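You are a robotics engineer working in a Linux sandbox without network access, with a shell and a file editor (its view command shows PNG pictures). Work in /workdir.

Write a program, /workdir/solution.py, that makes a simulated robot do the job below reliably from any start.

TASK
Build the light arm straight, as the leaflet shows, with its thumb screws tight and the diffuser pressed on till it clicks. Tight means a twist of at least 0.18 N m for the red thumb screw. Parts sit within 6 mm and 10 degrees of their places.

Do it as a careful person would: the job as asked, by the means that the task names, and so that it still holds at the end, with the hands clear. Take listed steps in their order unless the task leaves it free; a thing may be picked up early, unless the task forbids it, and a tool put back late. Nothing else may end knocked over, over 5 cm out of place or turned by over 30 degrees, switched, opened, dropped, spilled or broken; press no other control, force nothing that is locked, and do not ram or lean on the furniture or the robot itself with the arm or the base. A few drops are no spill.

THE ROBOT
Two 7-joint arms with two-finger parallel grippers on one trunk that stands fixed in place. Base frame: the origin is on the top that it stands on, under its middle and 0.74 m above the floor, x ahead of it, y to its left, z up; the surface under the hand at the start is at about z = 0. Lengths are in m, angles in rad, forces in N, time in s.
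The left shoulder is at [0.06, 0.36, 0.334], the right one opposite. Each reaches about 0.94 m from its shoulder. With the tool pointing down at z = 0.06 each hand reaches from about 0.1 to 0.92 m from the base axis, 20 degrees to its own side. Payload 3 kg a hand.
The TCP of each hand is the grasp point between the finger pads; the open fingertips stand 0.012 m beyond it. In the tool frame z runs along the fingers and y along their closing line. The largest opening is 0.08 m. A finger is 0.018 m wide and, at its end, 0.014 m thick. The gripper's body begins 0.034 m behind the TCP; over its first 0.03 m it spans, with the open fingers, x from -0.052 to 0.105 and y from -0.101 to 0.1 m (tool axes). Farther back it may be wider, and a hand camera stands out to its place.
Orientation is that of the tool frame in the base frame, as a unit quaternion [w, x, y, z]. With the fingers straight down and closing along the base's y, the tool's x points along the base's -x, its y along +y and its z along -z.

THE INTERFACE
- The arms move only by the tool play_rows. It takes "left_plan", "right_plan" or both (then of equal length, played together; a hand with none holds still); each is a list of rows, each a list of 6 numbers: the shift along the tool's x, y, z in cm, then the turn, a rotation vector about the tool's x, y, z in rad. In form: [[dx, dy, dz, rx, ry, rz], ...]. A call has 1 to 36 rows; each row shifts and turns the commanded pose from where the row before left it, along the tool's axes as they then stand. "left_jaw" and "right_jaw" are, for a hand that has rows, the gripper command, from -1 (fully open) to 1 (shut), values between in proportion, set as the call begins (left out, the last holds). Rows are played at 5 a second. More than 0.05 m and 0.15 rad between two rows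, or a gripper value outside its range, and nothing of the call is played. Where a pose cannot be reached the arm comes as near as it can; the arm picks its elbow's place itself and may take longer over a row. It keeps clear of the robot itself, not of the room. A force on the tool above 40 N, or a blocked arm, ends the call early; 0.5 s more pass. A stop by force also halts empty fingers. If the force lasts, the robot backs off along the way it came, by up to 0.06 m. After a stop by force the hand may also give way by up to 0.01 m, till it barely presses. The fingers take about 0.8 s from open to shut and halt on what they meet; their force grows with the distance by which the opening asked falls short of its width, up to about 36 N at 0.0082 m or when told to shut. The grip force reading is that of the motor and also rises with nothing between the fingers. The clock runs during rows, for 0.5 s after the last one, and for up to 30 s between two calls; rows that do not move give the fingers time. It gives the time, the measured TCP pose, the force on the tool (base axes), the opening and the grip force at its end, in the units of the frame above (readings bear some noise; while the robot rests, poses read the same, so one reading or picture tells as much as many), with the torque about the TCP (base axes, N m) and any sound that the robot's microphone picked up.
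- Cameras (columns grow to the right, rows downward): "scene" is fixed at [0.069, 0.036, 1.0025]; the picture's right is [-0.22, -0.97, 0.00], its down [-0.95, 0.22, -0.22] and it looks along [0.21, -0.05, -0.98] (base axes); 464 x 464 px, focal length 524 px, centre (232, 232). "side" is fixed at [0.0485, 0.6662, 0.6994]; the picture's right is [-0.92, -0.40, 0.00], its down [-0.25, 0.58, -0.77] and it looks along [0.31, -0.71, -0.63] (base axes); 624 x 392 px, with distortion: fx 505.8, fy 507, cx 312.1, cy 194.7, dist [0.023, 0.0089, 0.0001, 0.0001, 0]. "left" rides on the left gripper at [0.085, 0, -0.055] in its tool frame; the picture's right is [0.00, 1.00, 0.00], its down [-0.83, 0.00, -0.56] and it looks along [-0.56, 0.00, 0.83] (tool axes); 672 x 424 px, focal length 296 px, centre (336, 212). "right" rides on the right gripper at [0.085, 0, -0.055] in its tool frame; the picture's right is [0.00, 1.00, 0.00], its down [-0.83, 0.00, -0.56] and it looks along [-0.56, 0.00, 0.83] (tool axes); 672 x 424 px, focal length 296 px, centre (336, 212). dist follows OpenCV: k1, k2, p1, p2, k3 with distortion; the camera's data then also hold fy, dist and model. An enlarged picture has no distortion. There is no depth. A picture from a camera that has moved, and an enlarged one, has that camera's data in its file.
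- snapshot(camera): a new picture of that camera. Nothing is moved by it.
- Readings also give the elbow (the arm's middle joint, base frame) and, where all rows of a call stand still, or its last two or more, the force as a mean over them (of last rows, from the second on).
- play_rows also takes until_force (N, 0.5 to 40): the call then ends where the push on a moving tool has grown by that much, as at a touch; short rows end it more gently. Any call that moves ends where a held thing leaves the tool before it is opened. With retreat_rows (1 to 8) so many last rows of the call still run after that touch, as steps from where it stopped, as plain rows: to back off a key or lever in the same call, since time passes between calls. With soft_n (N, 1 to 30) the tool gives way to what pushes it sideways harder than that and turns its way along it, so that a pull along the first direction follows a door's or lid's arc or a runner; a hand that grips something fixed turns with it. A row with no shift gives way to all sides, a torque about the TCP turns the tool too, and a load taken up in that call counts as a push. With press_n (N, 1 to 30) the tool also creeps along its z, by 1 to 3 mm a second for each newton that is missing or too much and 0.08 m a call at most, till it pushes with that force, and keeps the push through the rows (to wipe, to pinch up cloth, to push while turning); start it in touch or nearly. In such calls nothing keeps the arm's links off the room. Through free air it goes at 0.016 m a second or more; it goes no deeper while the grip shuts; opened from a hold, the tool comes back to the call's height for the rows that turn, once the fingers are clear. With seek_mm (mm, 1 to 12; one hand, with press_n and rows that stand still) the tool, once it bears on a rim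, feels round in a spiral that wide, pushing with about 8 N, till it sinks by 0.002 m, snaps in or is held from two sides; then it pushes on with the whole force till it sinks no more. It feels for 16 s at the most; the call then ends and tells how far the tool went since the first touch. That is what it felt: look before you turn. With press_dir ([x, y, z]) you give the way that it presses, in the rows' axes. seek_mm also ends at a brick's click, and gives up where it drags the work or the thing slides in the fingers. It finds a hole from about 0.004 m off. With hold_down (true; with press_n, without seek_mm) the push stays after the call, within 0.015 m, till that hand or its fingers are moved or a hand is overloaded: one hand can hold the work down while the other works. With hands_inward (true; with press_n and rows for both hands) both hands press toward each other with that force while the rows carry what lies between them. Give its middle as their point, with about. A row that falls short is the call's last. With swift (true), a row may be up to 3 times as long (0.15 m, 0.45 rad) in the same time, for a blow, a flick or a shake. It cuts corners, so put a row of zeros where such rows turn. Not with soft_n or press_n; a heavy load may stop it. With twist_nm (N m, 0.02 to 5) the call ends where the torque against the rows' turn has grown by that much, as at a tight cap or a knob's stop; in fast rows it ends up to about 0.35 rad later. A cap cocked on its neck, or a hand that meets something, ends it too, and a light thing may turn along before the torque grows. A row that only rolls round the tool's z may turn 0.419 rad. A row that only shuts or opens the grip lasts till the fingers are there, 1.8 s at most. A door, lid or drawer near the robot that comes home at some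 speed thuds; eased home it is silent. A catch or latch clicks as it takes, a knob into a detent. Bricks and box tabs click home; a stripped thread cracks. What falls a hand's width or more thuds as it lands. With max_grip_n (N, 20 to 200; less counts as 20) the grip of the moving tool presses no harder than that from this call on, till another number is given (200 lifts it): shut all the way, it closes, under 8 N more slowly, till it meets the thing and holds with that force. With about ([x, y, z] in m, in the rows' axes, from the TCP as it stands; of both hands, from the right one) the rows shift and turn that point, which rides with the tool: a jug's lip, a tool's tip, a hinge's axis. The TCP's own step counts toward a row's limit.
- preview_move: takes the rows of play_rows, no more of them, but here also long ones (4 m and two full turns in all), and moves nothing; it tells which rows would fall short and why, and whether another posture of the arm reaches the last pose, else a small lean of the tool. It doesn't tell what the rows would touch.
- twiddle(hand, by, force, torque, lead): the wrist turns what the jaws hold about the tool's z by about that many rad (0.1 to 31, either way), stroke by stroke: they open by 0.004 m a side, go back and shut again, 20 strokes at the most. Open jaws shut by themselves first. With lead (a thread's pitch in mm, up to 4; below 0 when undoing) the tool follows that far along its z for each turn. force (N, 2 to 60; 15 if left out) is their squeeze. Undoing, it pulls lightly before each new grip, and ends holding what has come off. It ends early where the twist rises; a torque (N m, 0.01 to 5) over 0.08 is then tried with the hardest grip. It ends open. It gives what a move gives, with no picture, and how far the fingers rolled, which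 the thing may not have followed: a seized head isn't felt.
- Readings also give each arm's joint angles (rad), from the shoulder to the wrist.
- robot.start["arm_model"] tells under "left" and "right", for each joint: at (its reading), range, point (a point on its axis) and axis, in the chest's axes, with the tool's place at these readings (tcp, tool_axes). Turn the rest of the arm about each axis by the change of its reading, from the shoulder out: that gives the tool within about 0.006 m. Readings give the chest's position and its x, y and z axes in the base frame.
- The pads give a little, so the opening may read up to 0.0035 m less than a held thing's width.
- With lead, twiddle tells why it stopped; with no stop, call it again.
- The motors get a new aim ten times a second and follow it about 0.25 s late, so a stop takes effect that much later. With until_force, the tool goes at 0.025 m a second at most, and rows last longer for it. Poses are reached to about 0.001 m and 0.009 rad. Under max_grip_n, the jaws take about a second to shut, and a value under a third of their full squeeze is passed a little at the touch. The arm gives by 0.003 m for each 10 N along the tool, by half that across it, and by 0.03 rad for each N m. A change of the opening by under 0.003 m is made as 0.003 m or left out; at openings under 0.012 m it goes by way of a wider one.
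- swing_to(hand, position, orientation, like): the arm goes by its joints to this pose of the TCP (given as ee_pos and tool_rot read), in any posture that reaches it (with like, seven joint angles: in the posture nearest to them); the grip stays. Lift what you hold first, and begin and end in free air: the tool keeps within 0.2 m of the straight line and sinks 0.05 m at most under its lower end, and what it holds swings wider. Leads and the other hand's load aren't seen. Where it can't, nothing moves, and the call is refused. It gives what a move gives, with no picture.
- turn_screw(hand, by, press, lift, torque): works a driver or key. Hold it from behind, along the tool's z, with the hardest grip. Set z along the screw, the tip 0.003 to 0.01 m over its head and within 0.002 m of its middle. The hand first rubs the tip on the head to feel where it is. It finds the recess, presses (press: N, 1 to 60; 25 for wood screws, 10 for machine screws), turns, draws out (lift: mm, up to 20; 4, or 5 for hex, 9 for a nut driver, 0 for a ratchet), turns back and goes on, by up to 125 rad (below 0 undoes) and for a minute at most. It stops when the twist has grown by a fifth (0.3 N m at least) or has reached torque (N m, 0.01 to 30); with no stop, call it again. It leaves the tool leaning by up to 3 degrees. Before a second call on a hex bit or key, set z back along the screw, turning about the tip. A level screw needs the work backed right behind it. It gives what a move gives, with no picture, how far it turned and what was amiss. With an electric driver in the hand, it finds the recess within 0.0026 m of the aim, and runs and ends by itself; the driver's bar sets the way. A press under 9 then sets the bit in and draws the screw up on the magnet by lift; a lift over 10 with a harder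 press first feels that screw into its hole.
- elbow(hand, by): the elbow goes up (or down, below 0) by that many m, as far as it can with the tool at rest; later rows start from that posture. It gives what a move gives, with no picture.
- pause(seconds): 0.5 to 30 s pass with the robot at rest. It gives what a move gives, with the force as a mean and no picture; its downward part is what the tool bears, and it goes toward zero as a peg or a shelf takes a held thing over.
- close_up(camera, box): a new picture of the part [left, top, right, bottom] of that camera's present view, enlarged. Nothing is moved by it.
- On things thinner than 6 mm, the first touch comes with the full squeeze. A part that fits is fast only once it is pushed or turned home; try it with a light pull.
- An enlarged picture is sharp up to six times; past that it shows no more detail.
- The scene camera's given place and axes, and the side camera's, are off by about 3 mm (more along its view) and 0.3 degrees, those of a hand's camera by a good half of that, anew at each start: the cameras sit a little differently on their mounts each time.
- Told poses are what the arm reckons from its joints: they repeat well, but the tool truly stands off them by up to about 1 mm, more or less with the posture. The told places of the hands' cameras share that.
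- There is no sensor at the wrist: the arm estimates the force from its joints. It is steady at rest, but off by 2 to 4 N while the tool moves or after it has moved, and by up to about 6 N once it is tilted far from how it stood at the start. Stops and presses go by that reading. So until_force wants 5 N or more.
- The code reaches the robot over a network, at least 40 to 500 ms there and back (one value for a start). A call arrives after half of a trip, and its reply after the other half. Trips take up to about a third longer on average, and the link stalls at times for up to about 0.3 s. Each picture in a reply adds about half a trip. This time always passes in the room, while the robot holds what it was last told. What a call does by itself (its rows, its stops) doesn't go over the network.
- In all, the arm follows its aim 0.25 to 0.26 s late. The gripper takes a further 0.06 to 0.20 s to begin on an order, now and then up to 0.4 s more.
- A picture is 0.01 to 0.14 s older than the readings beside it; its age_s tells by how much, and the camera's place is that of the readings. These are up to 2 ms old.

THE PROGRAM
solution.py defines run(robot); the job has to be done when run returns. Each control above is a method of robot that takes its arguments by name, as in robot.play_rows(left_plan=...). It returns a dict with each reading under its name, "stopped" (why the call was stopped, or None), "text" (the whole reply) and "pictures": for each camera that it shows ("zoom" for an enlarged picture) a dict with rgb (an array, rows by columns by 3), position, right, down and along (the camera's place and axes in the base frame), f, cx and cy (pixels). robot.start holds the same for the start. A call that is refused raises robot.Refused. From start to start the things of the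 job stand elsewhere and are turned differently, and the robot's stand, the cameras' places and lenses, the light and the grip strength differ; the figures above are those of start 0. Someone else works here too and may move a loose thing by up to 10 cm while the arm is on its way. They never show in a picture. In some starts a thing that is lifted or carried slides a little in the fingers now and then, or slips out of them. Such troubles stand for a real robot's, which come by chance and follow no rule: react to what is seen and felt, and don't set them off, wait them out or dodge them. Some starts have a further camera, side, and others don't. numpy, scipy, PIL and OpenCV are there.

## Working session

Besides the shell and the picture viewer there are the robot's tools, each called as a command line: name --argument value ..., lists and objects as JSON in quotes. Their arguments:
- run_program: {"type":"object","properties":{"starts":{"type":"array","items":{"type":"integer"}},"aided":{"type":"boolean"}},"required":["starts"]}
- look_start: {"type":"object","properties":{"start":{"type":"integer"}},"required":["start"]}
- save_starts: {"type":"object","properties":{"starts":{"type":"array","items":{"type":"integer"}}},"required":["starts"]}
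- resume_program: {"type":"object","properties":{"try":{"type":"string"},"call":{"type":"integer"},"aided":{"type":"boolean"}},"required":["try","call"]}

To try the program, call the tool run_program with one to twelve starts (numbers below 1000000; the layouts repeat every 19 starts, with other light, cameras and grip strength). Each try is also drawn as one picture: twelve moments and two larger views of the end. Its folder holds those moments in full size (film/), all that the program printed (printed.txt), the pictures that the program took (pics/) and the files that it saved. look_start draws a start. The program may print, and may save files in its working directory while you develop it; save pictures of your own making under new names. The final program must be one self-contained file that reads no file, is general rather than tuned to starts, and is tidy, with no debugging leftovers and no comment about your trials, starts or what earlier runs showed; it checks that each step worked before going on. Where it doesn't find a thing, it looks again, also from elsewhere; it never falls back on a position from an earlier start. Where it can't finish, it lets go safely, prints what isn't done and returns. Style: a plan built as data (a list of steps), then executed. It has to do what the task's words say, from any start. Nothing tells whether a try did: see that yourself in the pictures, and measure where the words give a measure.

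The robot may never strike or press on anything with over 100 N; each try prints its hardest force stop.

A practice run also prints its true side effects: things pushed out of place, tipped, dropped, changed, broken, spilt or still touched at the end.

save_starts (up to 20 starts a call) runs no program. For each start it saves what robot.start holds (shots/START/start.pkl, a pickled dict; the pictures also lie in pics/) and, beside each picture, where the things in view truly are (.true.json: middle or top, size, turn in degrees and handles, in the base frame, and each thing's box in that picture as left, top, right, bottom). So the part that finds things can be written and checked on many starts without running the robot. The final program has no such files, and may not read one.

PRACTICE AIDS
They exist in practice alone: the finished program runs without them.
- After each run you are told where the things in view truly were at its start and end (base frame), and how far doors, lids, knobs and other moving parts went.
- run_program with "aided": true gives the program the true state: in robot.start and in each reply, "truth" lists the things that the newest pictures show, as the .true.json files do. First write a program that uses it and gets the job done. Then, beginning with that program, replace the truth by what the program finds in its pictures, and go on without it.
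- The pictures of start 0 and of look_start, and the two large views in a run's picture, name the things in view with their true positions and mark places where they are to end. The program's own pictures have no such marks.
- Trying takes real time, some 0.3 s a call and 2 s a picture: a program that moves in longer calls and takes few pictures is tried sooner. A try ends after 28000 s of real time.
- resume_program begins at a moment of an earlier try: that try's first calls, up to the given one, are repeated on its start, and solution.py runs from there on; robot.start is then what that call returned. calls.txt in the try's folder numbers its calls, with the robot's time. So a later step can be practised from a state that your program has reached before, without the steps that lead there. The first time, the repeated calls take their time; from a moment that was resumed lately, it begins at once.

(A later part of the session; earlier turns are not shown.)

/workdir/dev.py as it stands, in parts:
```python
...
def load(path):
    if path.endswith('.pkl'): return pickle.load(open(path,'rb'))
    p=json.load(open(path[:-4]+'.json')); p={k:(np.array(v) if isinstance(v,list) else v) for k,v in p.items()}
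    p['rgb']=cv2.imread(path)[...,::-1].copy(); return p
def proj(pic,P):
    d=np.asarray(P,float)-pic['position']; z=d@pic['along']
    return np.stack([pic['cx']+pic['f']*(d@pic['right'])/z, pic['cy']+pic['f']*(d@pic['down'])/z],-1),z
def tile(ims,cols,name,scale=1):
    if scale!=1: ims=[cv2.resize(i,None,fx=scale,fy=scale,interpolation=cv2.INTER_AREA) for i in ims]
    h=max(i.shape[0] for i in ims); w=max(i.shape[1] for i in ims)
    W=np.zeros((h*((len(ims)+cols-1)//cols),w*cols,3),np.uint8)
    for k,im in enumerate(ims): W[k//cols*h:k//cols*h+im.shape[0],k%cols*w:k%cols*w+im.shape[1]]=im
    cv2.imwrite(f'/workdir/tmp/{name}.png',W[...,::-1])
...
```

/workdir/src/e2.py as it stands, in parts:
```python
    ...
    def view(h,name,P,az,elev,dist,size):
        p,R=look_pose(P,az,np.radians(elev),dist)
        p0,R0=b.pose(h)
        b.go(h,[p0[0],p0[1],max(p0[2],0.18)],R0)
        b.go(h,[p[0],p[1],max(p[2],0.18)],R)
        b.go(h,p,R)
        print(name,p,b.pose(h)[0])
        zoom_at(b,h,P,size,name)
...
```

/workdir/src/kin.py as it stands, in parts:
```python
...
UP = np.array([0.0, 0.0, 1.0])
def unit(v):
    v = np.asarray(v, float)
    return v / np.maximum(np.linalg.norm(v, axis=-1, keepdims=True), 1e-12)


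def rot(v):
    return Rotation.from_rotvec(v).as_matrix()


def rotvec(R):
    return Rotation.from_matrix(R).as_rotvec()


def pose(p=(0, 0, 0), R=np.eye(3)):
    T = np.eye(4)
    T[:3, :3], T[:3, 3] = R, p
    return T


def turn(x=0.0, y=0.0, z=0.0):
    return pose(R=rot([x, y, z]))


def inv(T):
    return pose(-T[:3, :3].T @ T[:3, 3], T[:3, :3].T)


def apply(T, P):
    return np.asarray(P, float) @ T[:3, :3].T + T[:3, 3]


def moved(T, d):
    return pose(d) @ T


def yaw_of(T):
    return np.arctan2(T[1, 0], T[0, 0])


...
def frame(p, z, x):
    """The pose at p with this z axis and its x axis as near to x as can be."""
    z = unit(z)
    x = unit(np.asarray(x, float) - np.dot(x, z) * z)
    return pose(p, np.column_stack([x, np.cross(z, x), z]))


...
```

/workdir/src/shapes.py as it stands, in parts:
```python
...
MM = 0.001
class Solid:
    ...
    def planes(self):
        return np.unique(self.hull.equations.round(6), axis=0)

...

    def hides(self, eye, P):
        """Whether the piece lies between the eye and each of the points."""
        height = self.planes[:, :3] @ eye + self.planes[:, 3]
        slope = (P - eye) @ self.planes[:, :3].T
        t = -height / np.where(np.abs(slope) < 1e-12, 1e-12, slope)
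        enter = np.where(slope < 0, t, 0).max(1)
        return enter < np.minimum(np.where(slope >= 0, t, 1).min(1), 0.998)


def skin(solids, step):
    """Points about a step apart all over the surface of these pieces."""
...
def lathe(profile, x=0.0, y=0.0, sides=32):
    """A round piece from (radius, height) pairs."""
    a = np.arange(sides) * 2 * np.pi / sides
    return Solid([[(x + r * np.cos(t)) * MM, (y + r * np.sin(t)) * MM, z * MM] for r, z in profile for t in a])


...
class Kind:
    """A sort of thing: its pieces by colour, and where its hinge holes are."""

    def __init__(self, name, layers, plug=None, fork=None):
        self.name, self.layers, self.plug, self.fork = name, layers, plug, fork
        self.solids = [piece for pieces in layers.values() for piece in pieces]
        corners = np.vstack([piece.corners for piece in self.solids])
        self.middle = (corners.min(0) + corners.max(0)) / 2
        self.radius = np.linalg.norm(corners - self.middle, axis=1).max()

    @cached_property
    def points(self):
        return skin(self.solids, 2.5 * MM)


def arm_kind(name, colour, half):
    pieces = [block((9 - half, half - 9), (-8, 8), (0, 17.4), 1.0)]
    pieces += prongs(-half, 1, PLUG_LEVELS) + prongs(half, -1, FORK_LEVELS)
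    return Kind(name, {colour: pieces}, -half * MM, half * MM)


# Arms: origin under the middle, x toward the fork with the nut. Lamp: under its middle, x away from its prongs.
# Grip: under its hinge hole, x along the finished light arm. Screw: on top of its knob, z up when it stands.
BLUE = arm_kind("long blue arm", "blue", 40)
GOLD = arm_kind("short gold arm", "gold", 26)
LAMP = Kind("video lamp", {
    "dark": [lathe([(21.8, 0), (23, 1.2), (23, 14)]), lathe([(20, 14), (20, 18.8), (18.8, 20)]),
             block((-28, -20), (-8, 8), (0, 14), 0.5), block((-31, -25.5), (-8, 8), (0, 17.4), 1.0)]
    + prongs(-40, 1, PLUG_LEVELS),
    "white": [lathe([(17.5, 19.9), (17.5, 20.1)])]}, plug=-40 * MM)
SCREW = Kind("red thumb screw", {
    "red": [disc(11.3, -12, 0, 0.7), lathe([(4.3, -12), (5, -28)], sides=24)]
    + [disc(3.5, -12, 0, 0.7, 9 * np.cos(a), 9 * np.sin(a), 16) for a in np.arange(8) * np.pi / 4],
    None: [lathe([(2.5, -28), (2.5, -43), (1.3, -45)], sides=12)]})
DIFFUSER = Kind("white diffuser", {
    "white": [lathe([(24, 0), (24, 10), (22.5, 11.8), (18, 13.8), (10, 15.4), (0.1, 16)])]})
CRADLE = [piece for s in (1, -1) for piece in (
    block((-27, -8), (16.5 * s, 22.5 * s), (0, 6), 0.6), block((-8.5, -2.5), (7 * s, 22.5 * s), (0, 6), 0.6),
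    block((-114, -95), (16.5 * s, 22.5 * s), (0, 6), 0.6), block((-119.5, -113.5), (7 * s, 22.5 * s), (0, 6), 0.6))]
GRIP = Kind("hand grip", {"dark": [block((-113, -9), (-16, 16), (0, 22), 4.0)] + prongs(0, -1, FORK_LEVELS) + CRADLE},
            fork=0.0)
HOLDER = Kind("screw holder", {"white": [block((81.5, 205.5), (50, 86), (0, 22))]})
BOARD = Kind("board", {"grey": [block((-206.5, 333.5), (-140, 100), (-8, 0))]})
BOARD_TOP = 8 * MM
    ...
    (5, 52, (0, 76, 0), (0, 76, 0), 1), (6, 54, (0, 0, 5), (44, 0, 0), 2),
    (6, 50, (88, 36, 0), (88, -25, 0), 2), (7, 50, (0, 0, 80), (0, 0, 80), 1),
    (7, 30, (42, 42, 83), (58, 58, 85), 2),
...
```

View /workdir/tmp/b.png

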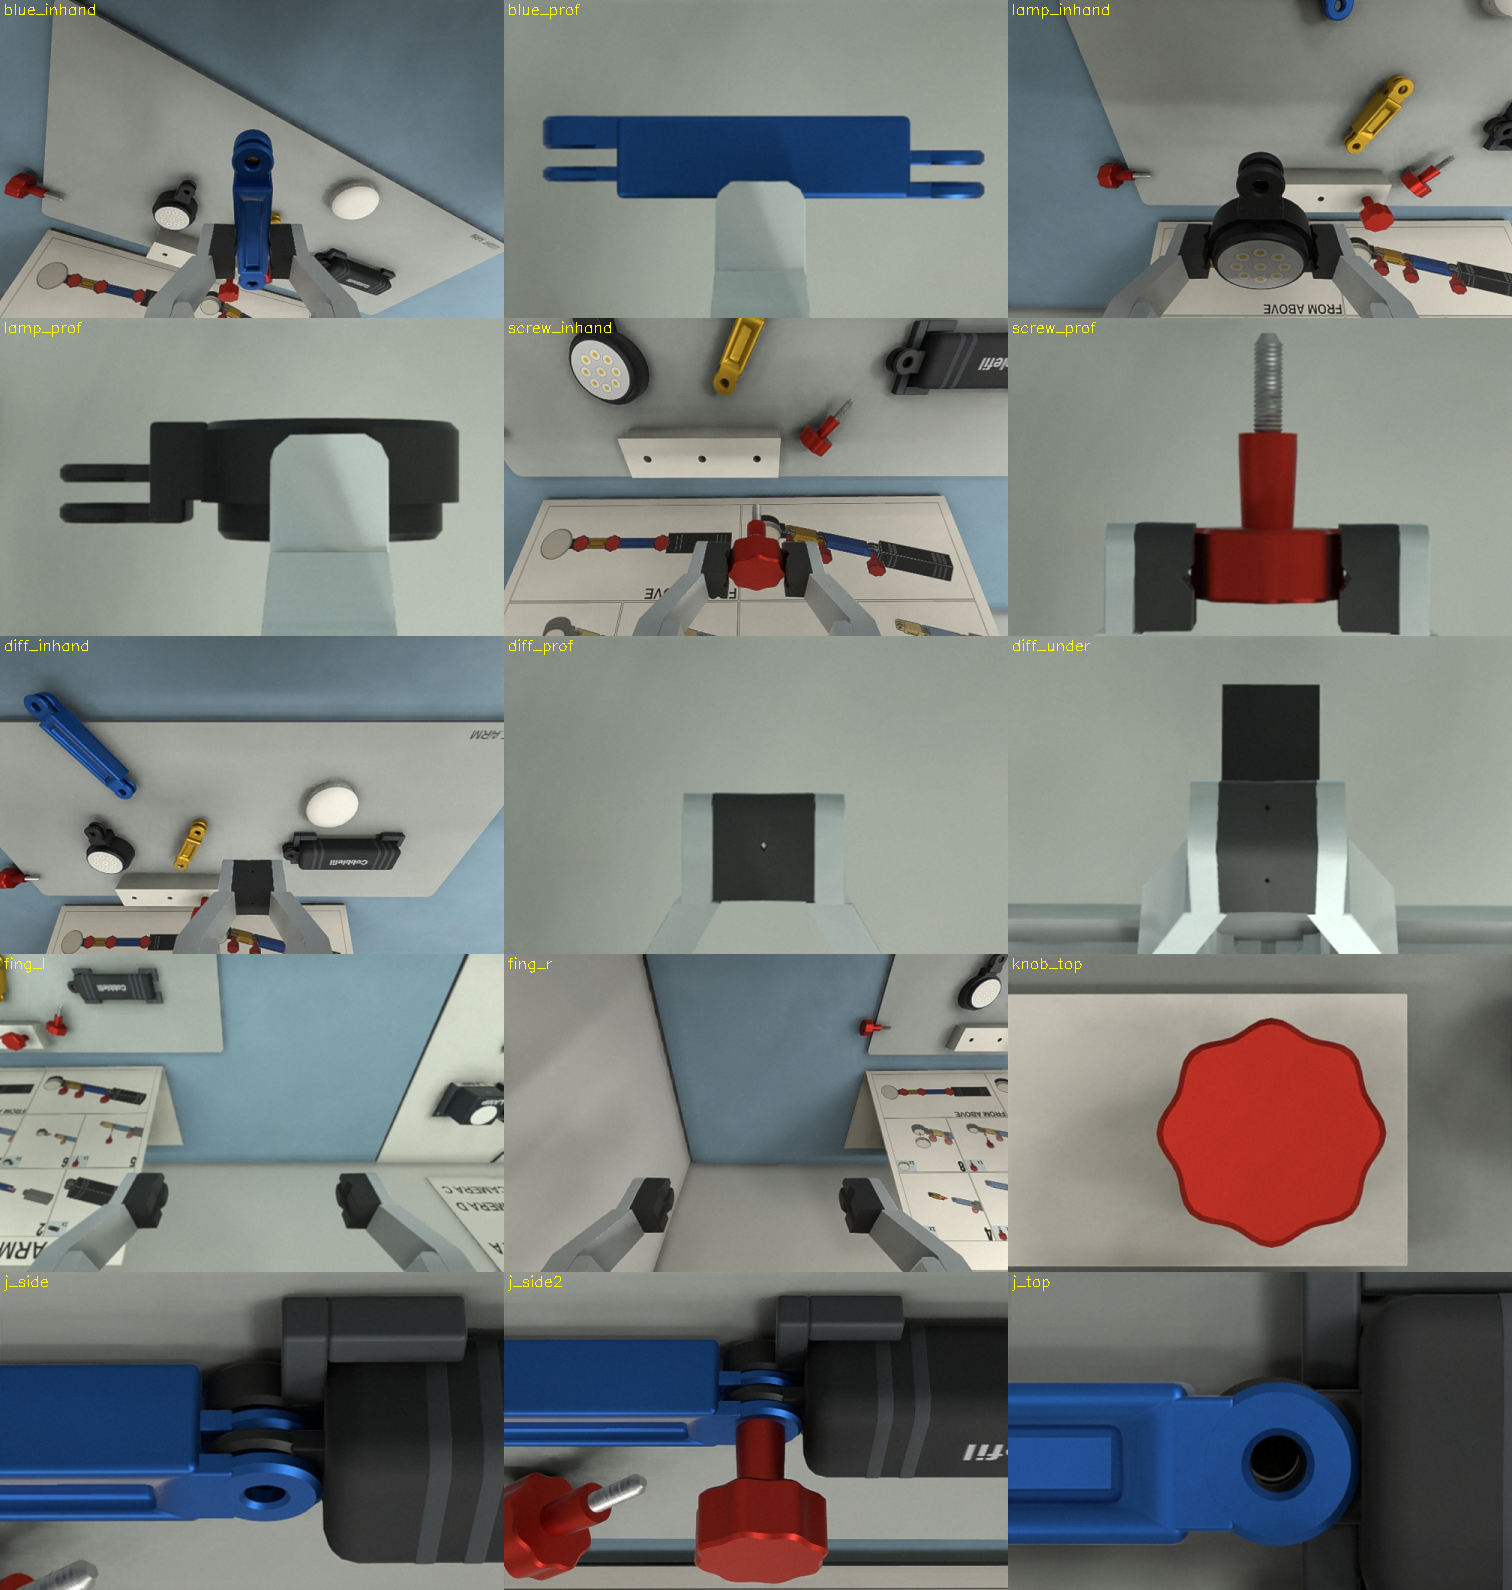

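```bash
cd /workdir; cat > t1.py <<'EOF'
exec(open('dev.py').read())
# colour statistics of the start pictures
def med(pic,P,r=1):
    uv,z=proj(pic,P); u,v=np.round(uv-0.5).astype(int)
    if not(r<=u<pic['rgb'].shape[1]-r and r<=v<pic['rgb'].shape[0]-r): return np.zeros(3,int)
    return np.median(pic['rgb'][v-r:v+r+1,u-r:u+r+1].reshape(-1,3),0).astype(int)
for s in range(19):
    S=load(f'shots/{s}/start.pkl'); pic=S['pictures']['scene']
    th={t['name']:t for t in json.load(open(f'shots/{s}/pics/000_scene.true.json'))['things']}
    g=np.array(th['hand grip']['centre'])
    out=[('board',med(pic,g+[-0.0,0.11,-0.011],2)),('table',med(pic,g+[-0.19,-0.1,-0.019],2)),('holder',med(pic,np.array(th['screw holder']['centre'])+[0,0.022,0.011]))]
    for n,k in (('blue','long blue arm'),('gold','short gold arm'),('red','red thumb screw'),('diff','white diffuser')):
        if k in th: out.append((n,med(pic,np.array(th[k]['centre'])+[0,0,0.005])))
    print(s,pic['rgb'].shape[:2],round(pic['f']),np.round(pic['position'],2),' '.join(f'{n}{tuple(int(x) for x in v)}' for n,v in out))
print(S.keys()); print({k:(v if k!='rgb' else 0) for k,v in S['pictures']['left'].items()})
p=load('runs/010_start15/blue_prof.pkl'); print({k:(v if k!='rgb' else 0) for k,v in p.items()})
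EOF
python3 t1.py
```

```text
0 (464, 464) 524 [0.07 0.04 1.  ] board(142, 141, 130) table(103, 123, 128) holder(200, 195, 178) blue(52, 99, 168) gold(218, 178, 66) red(113, 30, 23) diff(188, 184, 168)
1 (464, 464) 484 [ 0.21 -0.03  1.02] board(181, 167, 151) table(124, 134, 137) holder(231, 205, 180) blue(42, 76, 138) gold(208, 151, 48) red(103, 25, 19) diff(225, 200, 178)
2 (464, 464) 389 [ 0.03 -0.12  1.02] board(157, 162, 155) table(105, 127, 137) holder(197, 197, 183) blue(50, 102, 182) gold(209, 173, 64) red(72, 29, 27) diff(169, 167, 157)
3 (464, 464) 490 [ 0.12 -0.09  1.  ] board(147, 155, 151) table(100, 124, 137) holder(188, 193, 184) blue(25, 59, 131) gold(153, 125, 34) red(75, 48, 46) diff(201, 207, 201)
4 (464, 464) 593 [-0.02 -0.07  0.98] board(153, 159, 153) table(87, 106, 116) holder(194, 193, 182) blue(51, 108, 184) gold(217, 179, 60) red(111, 29, 24) diff(175, 173, 166)
5 (464, 464) 506 [0.02 0.09 1.  ] board(149, 154, 150) table(88, 107, 119) holder(163, 164, 155) blue(35, 81, 154) gold(196, 164, 60) red(93, 45, 40) diff(164, 164, 156)
6 (464, 464) 574 [0.13 0.02 1.  ] board(154, 162, 154) table(101, 124, 132) holder(195, 196, 182) blue(28, 59, 121) gold(123, 93, 21) red(149, 46, 39) diff(162, 163, 152)
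7 (464, 464) 186 [-0.1   0.    0.89] board(39, 57, 98) table(87, 107, 117) holder(166, 166, 155) blue(39, 69, 115) gold(146, 119, 45) red(76, 71, 75) diff(156, 159, 149)
8 (464, 464) 415 [ 0.09 -0.2   1.06] board(156, 163, 158) table(90, 110, 120) holder(176, 177, 166) blue(48, 81, 138) gold(169, 144, 57) red(91, 56, 51) diff(168, 167, 160)
9 (464, 464) 538 [ 0.08 -0.08  1.05] board(150, 152, 147) table(94, 112, 123) holder(195, 190, 180) blue(52, 104, 188) gold(212, 172, 62) red(97, 93, 92) diff(168, 164, 156)
10 (464, 464) 494 [-0.03 -0.06  1.02] board(145, 143, 135) table(96, 112, 120) holder(190, 182, 168) blue(22, 54, 108) gold(215, 170, 67) red(79, 30, 25) diff(163, 155, 144)
11 (464, 464) 637 [-0.06 -0.21  1.33] board(161, 166, 162) table(93, 110, 121) holder(207, 204, 197) blue(75, 99, 151) gold(152, 118, 36) red(112, 31, 24) diff(190, 187, 179)
12 (464, 464) 494 [-0.14 -0.12  1.  ] board(165, 173, 173) table(101, 124, 139) holder(203, 204, 197) blue(38, 86, 163) gold(238, 197, 78) red(103, 45, 47) diff(199, 201, 196)
13 (464, 464) 538 [-0.04 -0.16  0.96] board(155, 155, 149) table(101, 119, 128) holder(198, 191, 179) blue(27, 56, 102) gold(139, 101, 42) red(92, 65, 67) diff(173, 166, 156)
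14 (464, 464) 441 [ 0.08 -0.08  1.02] board(150, 156, 150) table(105, 127, 138) holder(196, 197, 185) blue(35, 73, 147) gold(166, 129, 51) red(99, 102, 103) diff(192, 190, 180)
15 (464, 464) 596 [0.06 0.08 1.05] board(139, 145, 139) table(93, 115, 126) holder(146, 146, 138) blue(30, 74, 141) gold(134, 106, 29) red(86, 18, 14) diff(196, 196, 189)
16 (464, 464) 543 [0.03 0.09 1.05] board(163, 177, 177) table(94, 120, 136) holder(215, 225, 221) blue(38, 73, 144) gold(203, 174, 62) red(80, 85, 93) diff(181, 188, 185)
17 (464, 464) 419 [-0.02  0.11  1.02] board(137, 141, 139) table(95, 116, 129) holder(185, 185, 178) blue(42, 79, 137) gold(172, 140, 50) red(102, 46, 46) diff(157, 156, 149)
18 (464, 464) 533 [-0.03  0.14  1.08] board(131, 140, 135) table(80, 98, 108) holder(173, 178, 167) blue(19, 56, 113) gold(198, 168, 67) red(69, 27, 25) diff(151, 152, 146)
dict_keys(['stopped', 'text', 'time_s', 'left_ee_pos', 'left_tool_rot', 'left_contact_force', 'left_moment', 'left_gripper_width', 'left_gripper_force', 'left_joint angles', 'left_elbow', 'right_ee_pos', 'right_tool_rot', 'right_contact_force', 'right_moment', 'right_gripper_width', 'right_gripper_force', 'right_joint angles', 'right_elbow', 'chest position', 'chest axes', 'pictures', 'arm_model'])
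{'position': array([0.4157, 0.4495, 0.3247]), 'right': array([-0.    ,  1.    , -0.0019]), 'down': array([0.8256, 0.0011, 0.5643]), 'along': array([ 0.5643, -0.0016, -0.8256]), 'f': 296.4, 'cx': 336.0, 'cy': 212.0, 'age_s': 0.1, 'rgb': 0}
{'position': array([0.3609, 0.2009, 0.27  ]), 'right': array([ 1.    ,  0.0017, -0.0003]), 'down': array([ 0.0003, -0.0021,  1.    ]), 'along': array([ 0.0017, -1.    , -0.0021]), 'f': 1532.3, 'cx': 341.2, 'cy': 206.8, 'age_s': 0.04, 'rgb': 0}
```

```bash
cd /workdir; python3 - <<'EOF'
import re
s=open('src/shapes.py').read()
s=s.replace('''    """A sort of thing: its pieces by colour, and where its hinge holes are."""

    def __init__(self, name, layers, plug=None, fork=None):
        self.name, self.layers, self.plug, self.fork = name, layers, plug, fork
''','''    """A sort of thing: its pieces by colour, the axes that can point up when it lies, and its hinge holes."""

    def __init__(self, name, layers, ups=(UP,), plug=None, fork=None):
        self.name, self.layers, self.ups, self.plug, self.fork = name, layers, unit(ups), plug, fork
''')
s=s.replace('''        return skin(self.solids, 2.5 * MM)

''','''        return skin(self.solids, 2.5 * MM)

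    def lying(self, up, yaw, place):
        """Its pose with that axis up and its middle over a place on the ground."""
        T = turn(z=yaw) @ inv(frame([0, 0, 0], up, [0, 1, 0] if abs(up[0]) > 0.5 else [1, 0, 0]))
        middle = apply(T, self.middle)
        return moved(T, place - np.array([middle[0], middle[1], (self.corners @ up).min()]))


@dataclass(eq=False)
class Thing:
    kind: Kind
    T: np.ndarray

    @property
    def middle(self):
        return apply(self.T, self.kind.middle)

    @property
    def points(self):
        return apply(self.T, self.kind.points)

    @property
    def solids(self):
        return [(piece, self.T) for piece in self.kind.solids]

    def distance(self, P):
        P = apply(inv(self.T), P)
        return np.min([piece.distance(P) for piece in self.kind.solids], axis=0)

''')
s=s.replace('''        corners = np.vstack([piece.corners for piece in self.solids])
        self.middle = (corners.min(0) + corners.max(0)) / 2
        self.radius = np.linalg.norm(corners - self.middle, axis=1).max()
''','''        self.corners = np.vstack([piece.corners for piece in self.solids])
        self.middle = (self.corners.min(0) + self.corners.max(0)) / 2
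        self.radius = np.linalg.norm(self.corners - self.middle, axis=1).max()
''')
s=s.replace("return Kind(name, {colour: pieces}, -half * MM, half * MM)","return Kind(name, {colour: pieces}, (UP, (0, 1, 0), (0, -1, 0), -UP), -half * MM, half * MM)")
s=s.replace('''[lathe([(17.5, 19.9), (17.5, 20.1)])]}, plug=-40 * MM)''','''[lathe([(17.5, 19.9), (17.5, 20.1)])]}, (UP, -UP), plug=-40 * MM)''')
s=s.replace('''(1.3, -45)], sides=12)]})''','''(1.3, -45)], sides=12)]}, ((1, 0, 0), (0.95, 0, 0.31), -UP))''')
s=s.replace('''(10, 15.4), (0.1, 16)])]})''','''(10, 15.4), (0.1, 16)])]}, (UP, -UP))''')
s=s.replace("(6, 50, (88, 36, 0), (88, -25, 0), 2)","(6, 50, (88, 45, 0), (88, -25, 0), 3)")
open('src/shapes.py','w').write(s)
EOF
cat > src/vision.py <<'EOF'


# ---------------------------------------------------------------- seeing
def likeness(colour, rgb):
    """How much these white-balanced pixels look like the colour: above 0 where they do."""
    r, g, b = np.moveaxis(np.log(rgb + 0.07), -1, 0)
    if colour == "red":
        return np.minimum(r - g, r - b) - 0.5
    if colour == "gold":
        return np.minimum(g - b - 0.45, r - g + 0.1)
    if colour == "blue":
        return b - r - 0.65
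    if colour == "grey":
        return 2 * (r - b + 0.13)
    return (r + g + b) / (3 if colour == "white" else -3)


def camera_pose(picture):
    return frame(picture["position"], picture["along"], picture["right"])


class View:
    """A picture, with the pose of its camera and the colour that grey has in it."""

    def __init__(self, picture, camera, grey):
        self.rgb = cv2.GaussianBlur(picture["rgb"].astype(np.float32), (0, 0), 0.6) / np.float32(grey)
        self.shape = self.rgb.shape[:2]
        self.camera, self.eye = camera, camera[:3, 3]
        self.f, self.centre = picture["f"], np.array([picture["cx"], picture["cy"]]) - 0.5

    def local(self, P):
        return (P - self.eye) @ self.camera[:3, :3]

    def project(self, P):
        d = self.local(P)
        return self.centre + self.f * d[..., :2] / np.maximum(d[..., 2:], 0.004)

    def pixel(self, P):
        """The size of a pixel at P."""
        return self.local(P)[..., 2] / self.f

    def shows(self, uv, border=0):
        return ((uv >= border) & (uv <= np.array(self.shape[::-1]) - 1 - border)).all(-1)

    def on_level(self, uv, z):
        """The points at height z that these pixels show."""
        d = (np.asarray(uv, float) - self.centre) / self.f
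        ray = np.concatenate([d, np.ones_like(d[..., :1])], -1) @ self.camera[:3, :3].T
        return self.eye + ray * ((z - self.eye[2]) / np.minimum(ray[..., 2:], -1e-3))

    def sample(self, image, uv):
        return cv2.remap(image, uv.astype(np.float32), None, cv2.INTER_LINEAR, borderMode=cv2.BORDER_REPLICATE)

    def mask(self, solids, grow=0):
        mask = np.zeros(self.shape, np.uint8)
        for piece, T in solids:
            P = apply(T, piece.corners)
            if self.local(P)[:, 2].max() > 0.004:
                fill(mask, self.project(P))
        return cv2.dilate(mask, np.ones((2 * grow + 1,) * 2, np.uint8)).astype(bool)


def fill(mask, uv, value=1):
    corners = cv2.convexHull(np.clip(uv, -2e4, 2e4).astype(np.float32))
    cv2.fillConvexPoly(mask, np.round(corners * 16).astype(np.int32), value, shift=4)


def outline(view, pieces, T, spacing):
    """Points along the outline that these pieces have in the view, and its outward normals there."""
    mask, points, normals = np.zeros(view.shape, np.uint8), [], []
    for piece in pieces:
        P = apply(T, piece.corners)
        uv = view.project(P)
        fill(mask, uv)
        ring = cv2.convexHull(uv.astype(np.float32), returnPoints=False)[:, 0]
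        after = np.roll(ring, -1)
        edge = uv[after] - uv[ring]
        length = np.linalg.norm(edge, axis=1) + 1e-9
        run = np.cumsum(length)
        steps = np.arange(spacing / 2, run[-1], spacing)
        i = np.searchsorted(run, steps)
        points.append(P[after[i]] + (P[ring[i]] - P[after[i]]) * ((run[i] - steps) / length[i])[:, None])
        normals.append(edge[i, ::-1] * [1, -1] / length[i, None])
    P, normal = np.vstack(points), np.vstack(normals)
    outside = view.project(P) + 1.8 * normal
    keep = view.shows(outside, 5)
    u, v = np.round(outside[keep]).astype(int).T
    keep[keep] = mask[v, u] == 0
    return P[keep], normal[keep]


def hidden(view, P, solids, margin):
    """Which of the points lie behind, or within a margin of being behind, one of the (piece, pose) pairs."""
    result = np.zeros(len(P), bool)
    for piece, T in solids:
        back = inv(T)
        result |= piece.hides(apply(back, view.eye), apply(back, P), margin)
    return result


def edge_offsets(view, colour, uv, normal, reach):
    """How far out along each normal the colour ends, in pixels, and how clear that edge is."""
    s = np.arange(-reach - 4, reach + 5)
    line = uv[:, None] + s[:, None] * normal[:, None]
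    beside = normal[:, None, ::-1] * [1.2, -1.2]
    rgb = sum(view.sample(view.rgb, line + k * beside) for k in (-1, 0, 1)) / 3
    like = likeness(colour, rgb)
    if colour == "white":
        step = np.log(rgb[:, 2:-6] + 0.07) - np.log(rgb[:, 6:-2] + 0.07)
        strength = np.minimum(np.maximum(step.max(-1), -0.6 * step.min(-1)), 0.25) / 0.25
    elif colour == "dark":
        strength = np.minimum(like[:, 2:-6] - like[:, 6:-2], 0.7) / 0.7 * (like[:, 2:-6] > 0.2)
    else:
        like = np.clip(like, -0.3, 0.3)
        strength = (like[:, 2:-6] - like[:, 6:-2]) / 0.6
    best = np.argmax(strength * (1 - 0.5 * (s[4:-4] / (reach + 1)) ** 2), axis=1)
    rows, near = np.arange(len(uv))[:, None], best[:, None] + np.arange(1, 6)
    change = ((rgb[:, 2:] - rgb[:, :-2]) ** 2).sum(-1)[rows, near] ** 2 + 1e-12
    return (change * s[near + 1]).sum(1) / change.sum(1), strength[rows[:, 0], best]


def outline_errors(view, kind, T, hiders, reach):
    """The visible outline of a thing at T, and how far from it the picture has its edges."""
    pixel = view.pixel(apply(T, kind.middle))
    spacing = max(2.0, kind.radius / pixel / 40)
    found, beneath = [], []
    for colour, pieces in kind.layers.items():
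        if colour is not None:
            P, normal = outline(view, pieces, T, spacing)
            seen = ~(hidden(view, P, hiders, 0.7 * MM + pixel) | hidden(view, P, beneath, -0.2 * MM))
            P, normal = P[seen], normal[seen]
            if len(P):
                found.append((P, normal, *edge_offsets(view, colour, view.project(P), normal, reach)))
        beneath += [(piece, T) for piece in pieces]
    return [np.concatenate(column) for column in zip(*found)]


def in_the_way(view, kind, T, solids):
    """Those of the (piece, pose) pairs that could hide some of a thing near T."""
    middle = apply(T, kind.middle)
    return [(piece, at) for piece, at in solids if piece.hides(
        apply(inv(at), view.eye), apply(inv(at), middle[None]), kind.radius + 8 * MM)[0]]


def fit(view, kind, guess, hiders=(), reach=4 * MM, shift=(5 * MM,) * 3, tilt=(0.15,) * 3, prior=None):
    """The pose near the guess whose outline lies on the picture's edges, and the share of it that does.

    Shift and tilt tell how far from the prior (else the guess) it is expected along and about the base's axes.
    """
    prior = guess if prior is None else prior
    hiders = in_the_way(view, kind, guess, hiders)
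    T, blur, pixel = guess, 0.0, view.pixel(apply(guess, kind.middle))
    if pixel <= 0:
        return guess, 0.0
    trust = 1 / np.array([*shift, *tilt, 0.4 * pixel]) ** 2
    for share in (1, 1, 0.7, 0.5, 0.35, 0.25, 0.15, 0.1, 0, 0):
        pixels = max(3, int(share * reach / pixel))
        errors = outline_errors(view, kind, T, hiders, pixels)
        if not errors or len(errors[0]) < 20:
            return guess, 0.0
        P, normal, offset, strength = errors
        d, middle = view.local(P), apply(T, kind.middle)
        way = np.column_stack([normal, -(normal * d[:, :2]).sum(1) / d[:, 2]]) @ view.camera[:3, :3].T
        J = np.column_stack([way, np.cross(P - middle, way), np.ones(len(P))])
        error = offset * view.pixel(P) - blur
        off = np.array([*(middle - apply(prior, kind.middle)), *rotvec(T[:3, :3] @ prior[:3, :3].T), blur])
        step, scale = np.zeros(7), pixels * pixel / 3
        for _ in range(3):
            weight = np.clip(strength, 0, 0.6) / (1 + ((error - J @ step) / scale) ** 2) ** 2
            weight *= 60 / len(P) / (0.5 * scale + 0.03 * MM) ** 2
            step = np.linalg.solve(J.T @ (weight[:, None] * J) + np.diag(trust), J.T @ (weight * error) - trust * off)
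        T = pose(middle + step[:3], rot(step[3:6])) @ pose(-middle) @ T
        blur += step[6]
    return T, np.mean((strength > 0.15) * np.exp(-((error - J @ step) / (0.15 * MM + 0.8 * pixel)) ** 2))
EOF
python3 - <<'EOF'
s=open('/workdir/src/shapes.py').read()
s=s.replace('''    def hides(self, eye, P):
        """Whether the piece lies between the eye and each of the points."""
        height = self.planes[:, :3] @ eye + self.planes[:, 3]
''','''    def hides(self, eye, P, margin=0.0):
        """Whether the piece, grown by the margin, lies between the eye and each of the points."""
        height = self.planes[:, :3] @ eye + self.planes[:, 3] - margin
''')
open('/workdir/src/shapes.py','w').write(s)
EOF
cat >> dev.py <<'EOF'
def mkview(pic,grey=(140,145,140)): return View(pic,camera_pose(pic),grey)
def show(view,items,hiders=(),k=1,text=None):
    im=np.clip(view.rgb*145,0,255).astype(np.uint8)
    if k!=1: im=cv2.resize(im,None,fx=k,fy=k,interpolation=cv2.INTER_CUBIC)
    for kind,T in items:
        e=outline_errors(view,kind,T,in_the_way(view,kind,T,hiders),3)
        if not e: continue
        P,n,off,st=e; uv=(view.project(P)+0.5)*k-0.5
        for p,o,s in zip(uv,off,st):
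            c=(255,0,255) if s<0.15 else (0,255,0) if abs(o)<1.3 else (255,255,0)
            cv2.circle(im,tuple(np.round(p*16).astype(int)),14,c,-1,cv2.LINE_AA,4)
    if text: cv2.putText(im,text,(3,16),0,0.55,(255,255,0),1,cv2.LINE_AA)
    return im
def desc(T):
    return '%s yaw %.2f up %s'%(np.round(T[:3,3]*1000,2),np.degrees(yaw_of(T)),np.round(np.degrees(np.arcsin(np.clip(T[2,:2],-1,1))),2))
EOF
cat > t1.py <<'EOF'
exec(open('dev.py').read())
th=json.load(open('shots/0/pics/000_scene.true.json'))['things']
def guess(name,kind,up=UP,k=0):
    t=[t for t in th if name in t['name']][k]; return kind.lying(up,np.radians(t['yaw']),np.array([*t['centre'][:2],0.008]))
G=guess('grip',GRIP); G=pose([0.365,0.0935,0.008])@turn(z=-np.pi/2)
ims=[]
for n,kind,T in [('blue_top',BLUE,guess('blue',BLUE)),('blue_side',BLUE,guess('blue',BLUE)),('gold_top',GOLD,guess('gold',GOLD)),('gold_side',GOLD,guess('gold',GOLD)),('grip_top',GRIP,G),('grip_side',GRIP,G),('lamp_top',LAMP,guess('lamp',LAMP)),('lamp_side',LAMP,guess('lamp',LAMP)),('diff_side',DIFFUSER,guess('diff',DIFFUSER)),('holder',HOLDER,G)]:
    v=mkview(load(f'runs/004_start0/{n}.pkl')); t0=time.time()
    T2,q=fit(v,kind,T,reach=5*MM); T2,q=fit(v,kind,T2,reach=2*MM)
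    print(n,'%.2f'%q,desc(T2),'| guess',desc(T),'%.2fs'%(time.time()-t0))
    ims.append(show(v,[(kind,T2)],text=n))
tile(ims,3,'a',0.9)
EOF
python3 t1.py
```

```text
blue_top 0.94 [273.17 217.66   9.08] yaw -29.62 up [0.44 0.09] | guess [274. 220.   8.] yaw -30.00 up [0. 0.] 0.03s
blue_side 0.88 [272.96 218.16   7.11] yaw -30.63 up [0.84 3.36] | guess [274. 220.   8.] yaw -30.00 up [0. 0.] 0.03s
gold_top 0.94 [281.34  -8.63   8.75] yaw 68.69 up [0.3  0.12] | guess [283.  -9.   8.] yaw 68.00 up [0. 0.] 0.03s
gold_side 0.85 [282.29  -8.57   7.27] yaw 69.16 up [0.15 1.26] | guess [283.  -9.   8.] yaw 68.00 up [0. 0.] 0.03s
grip_top 0.70 [363.69  92.64   7.51] yaw -89.92 up [-2.27 -1.04] | guess [365.   93.5   8. ] yaw -90.00 up [0. 0.] 0.03s
grip_side 0.60 [364.11  92.1    7.74] yaw -90.48 up [1.64 0.37] | guess [365.   93.5   8. ] yaw -90.00 up [0. 0.] 0.03s
lamp_top 0.94 [247.54 133.19   8.21] yaw 36.02 up [-0.09  0.12] | guess [248.11 133.35   8.  ] yaw 36.00 up [0. 0.] 0.06s
lamp_side 0.91 [247.56 132.38   7.65] yaw 35.72 up [-0.19  0.45] | guess [248.11 133.35   8.  ] yaw 36.00 up [0. 0.] 0.06s
diff_side 0.95 [ 301.85 -199.81    9.05] yaw -71.52 up [0.47 1.02] | guess [ 301. -199.    8.] yaw -71.00 up [0. 0.] 0.03s
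holder 0.85 [364.9   92.84   8.73] yaw -90.04 up [ 0.08 -0.05] | guess [365.   93.5   8. ] yaw -90.00 up [0. 0.] 0.02s
```

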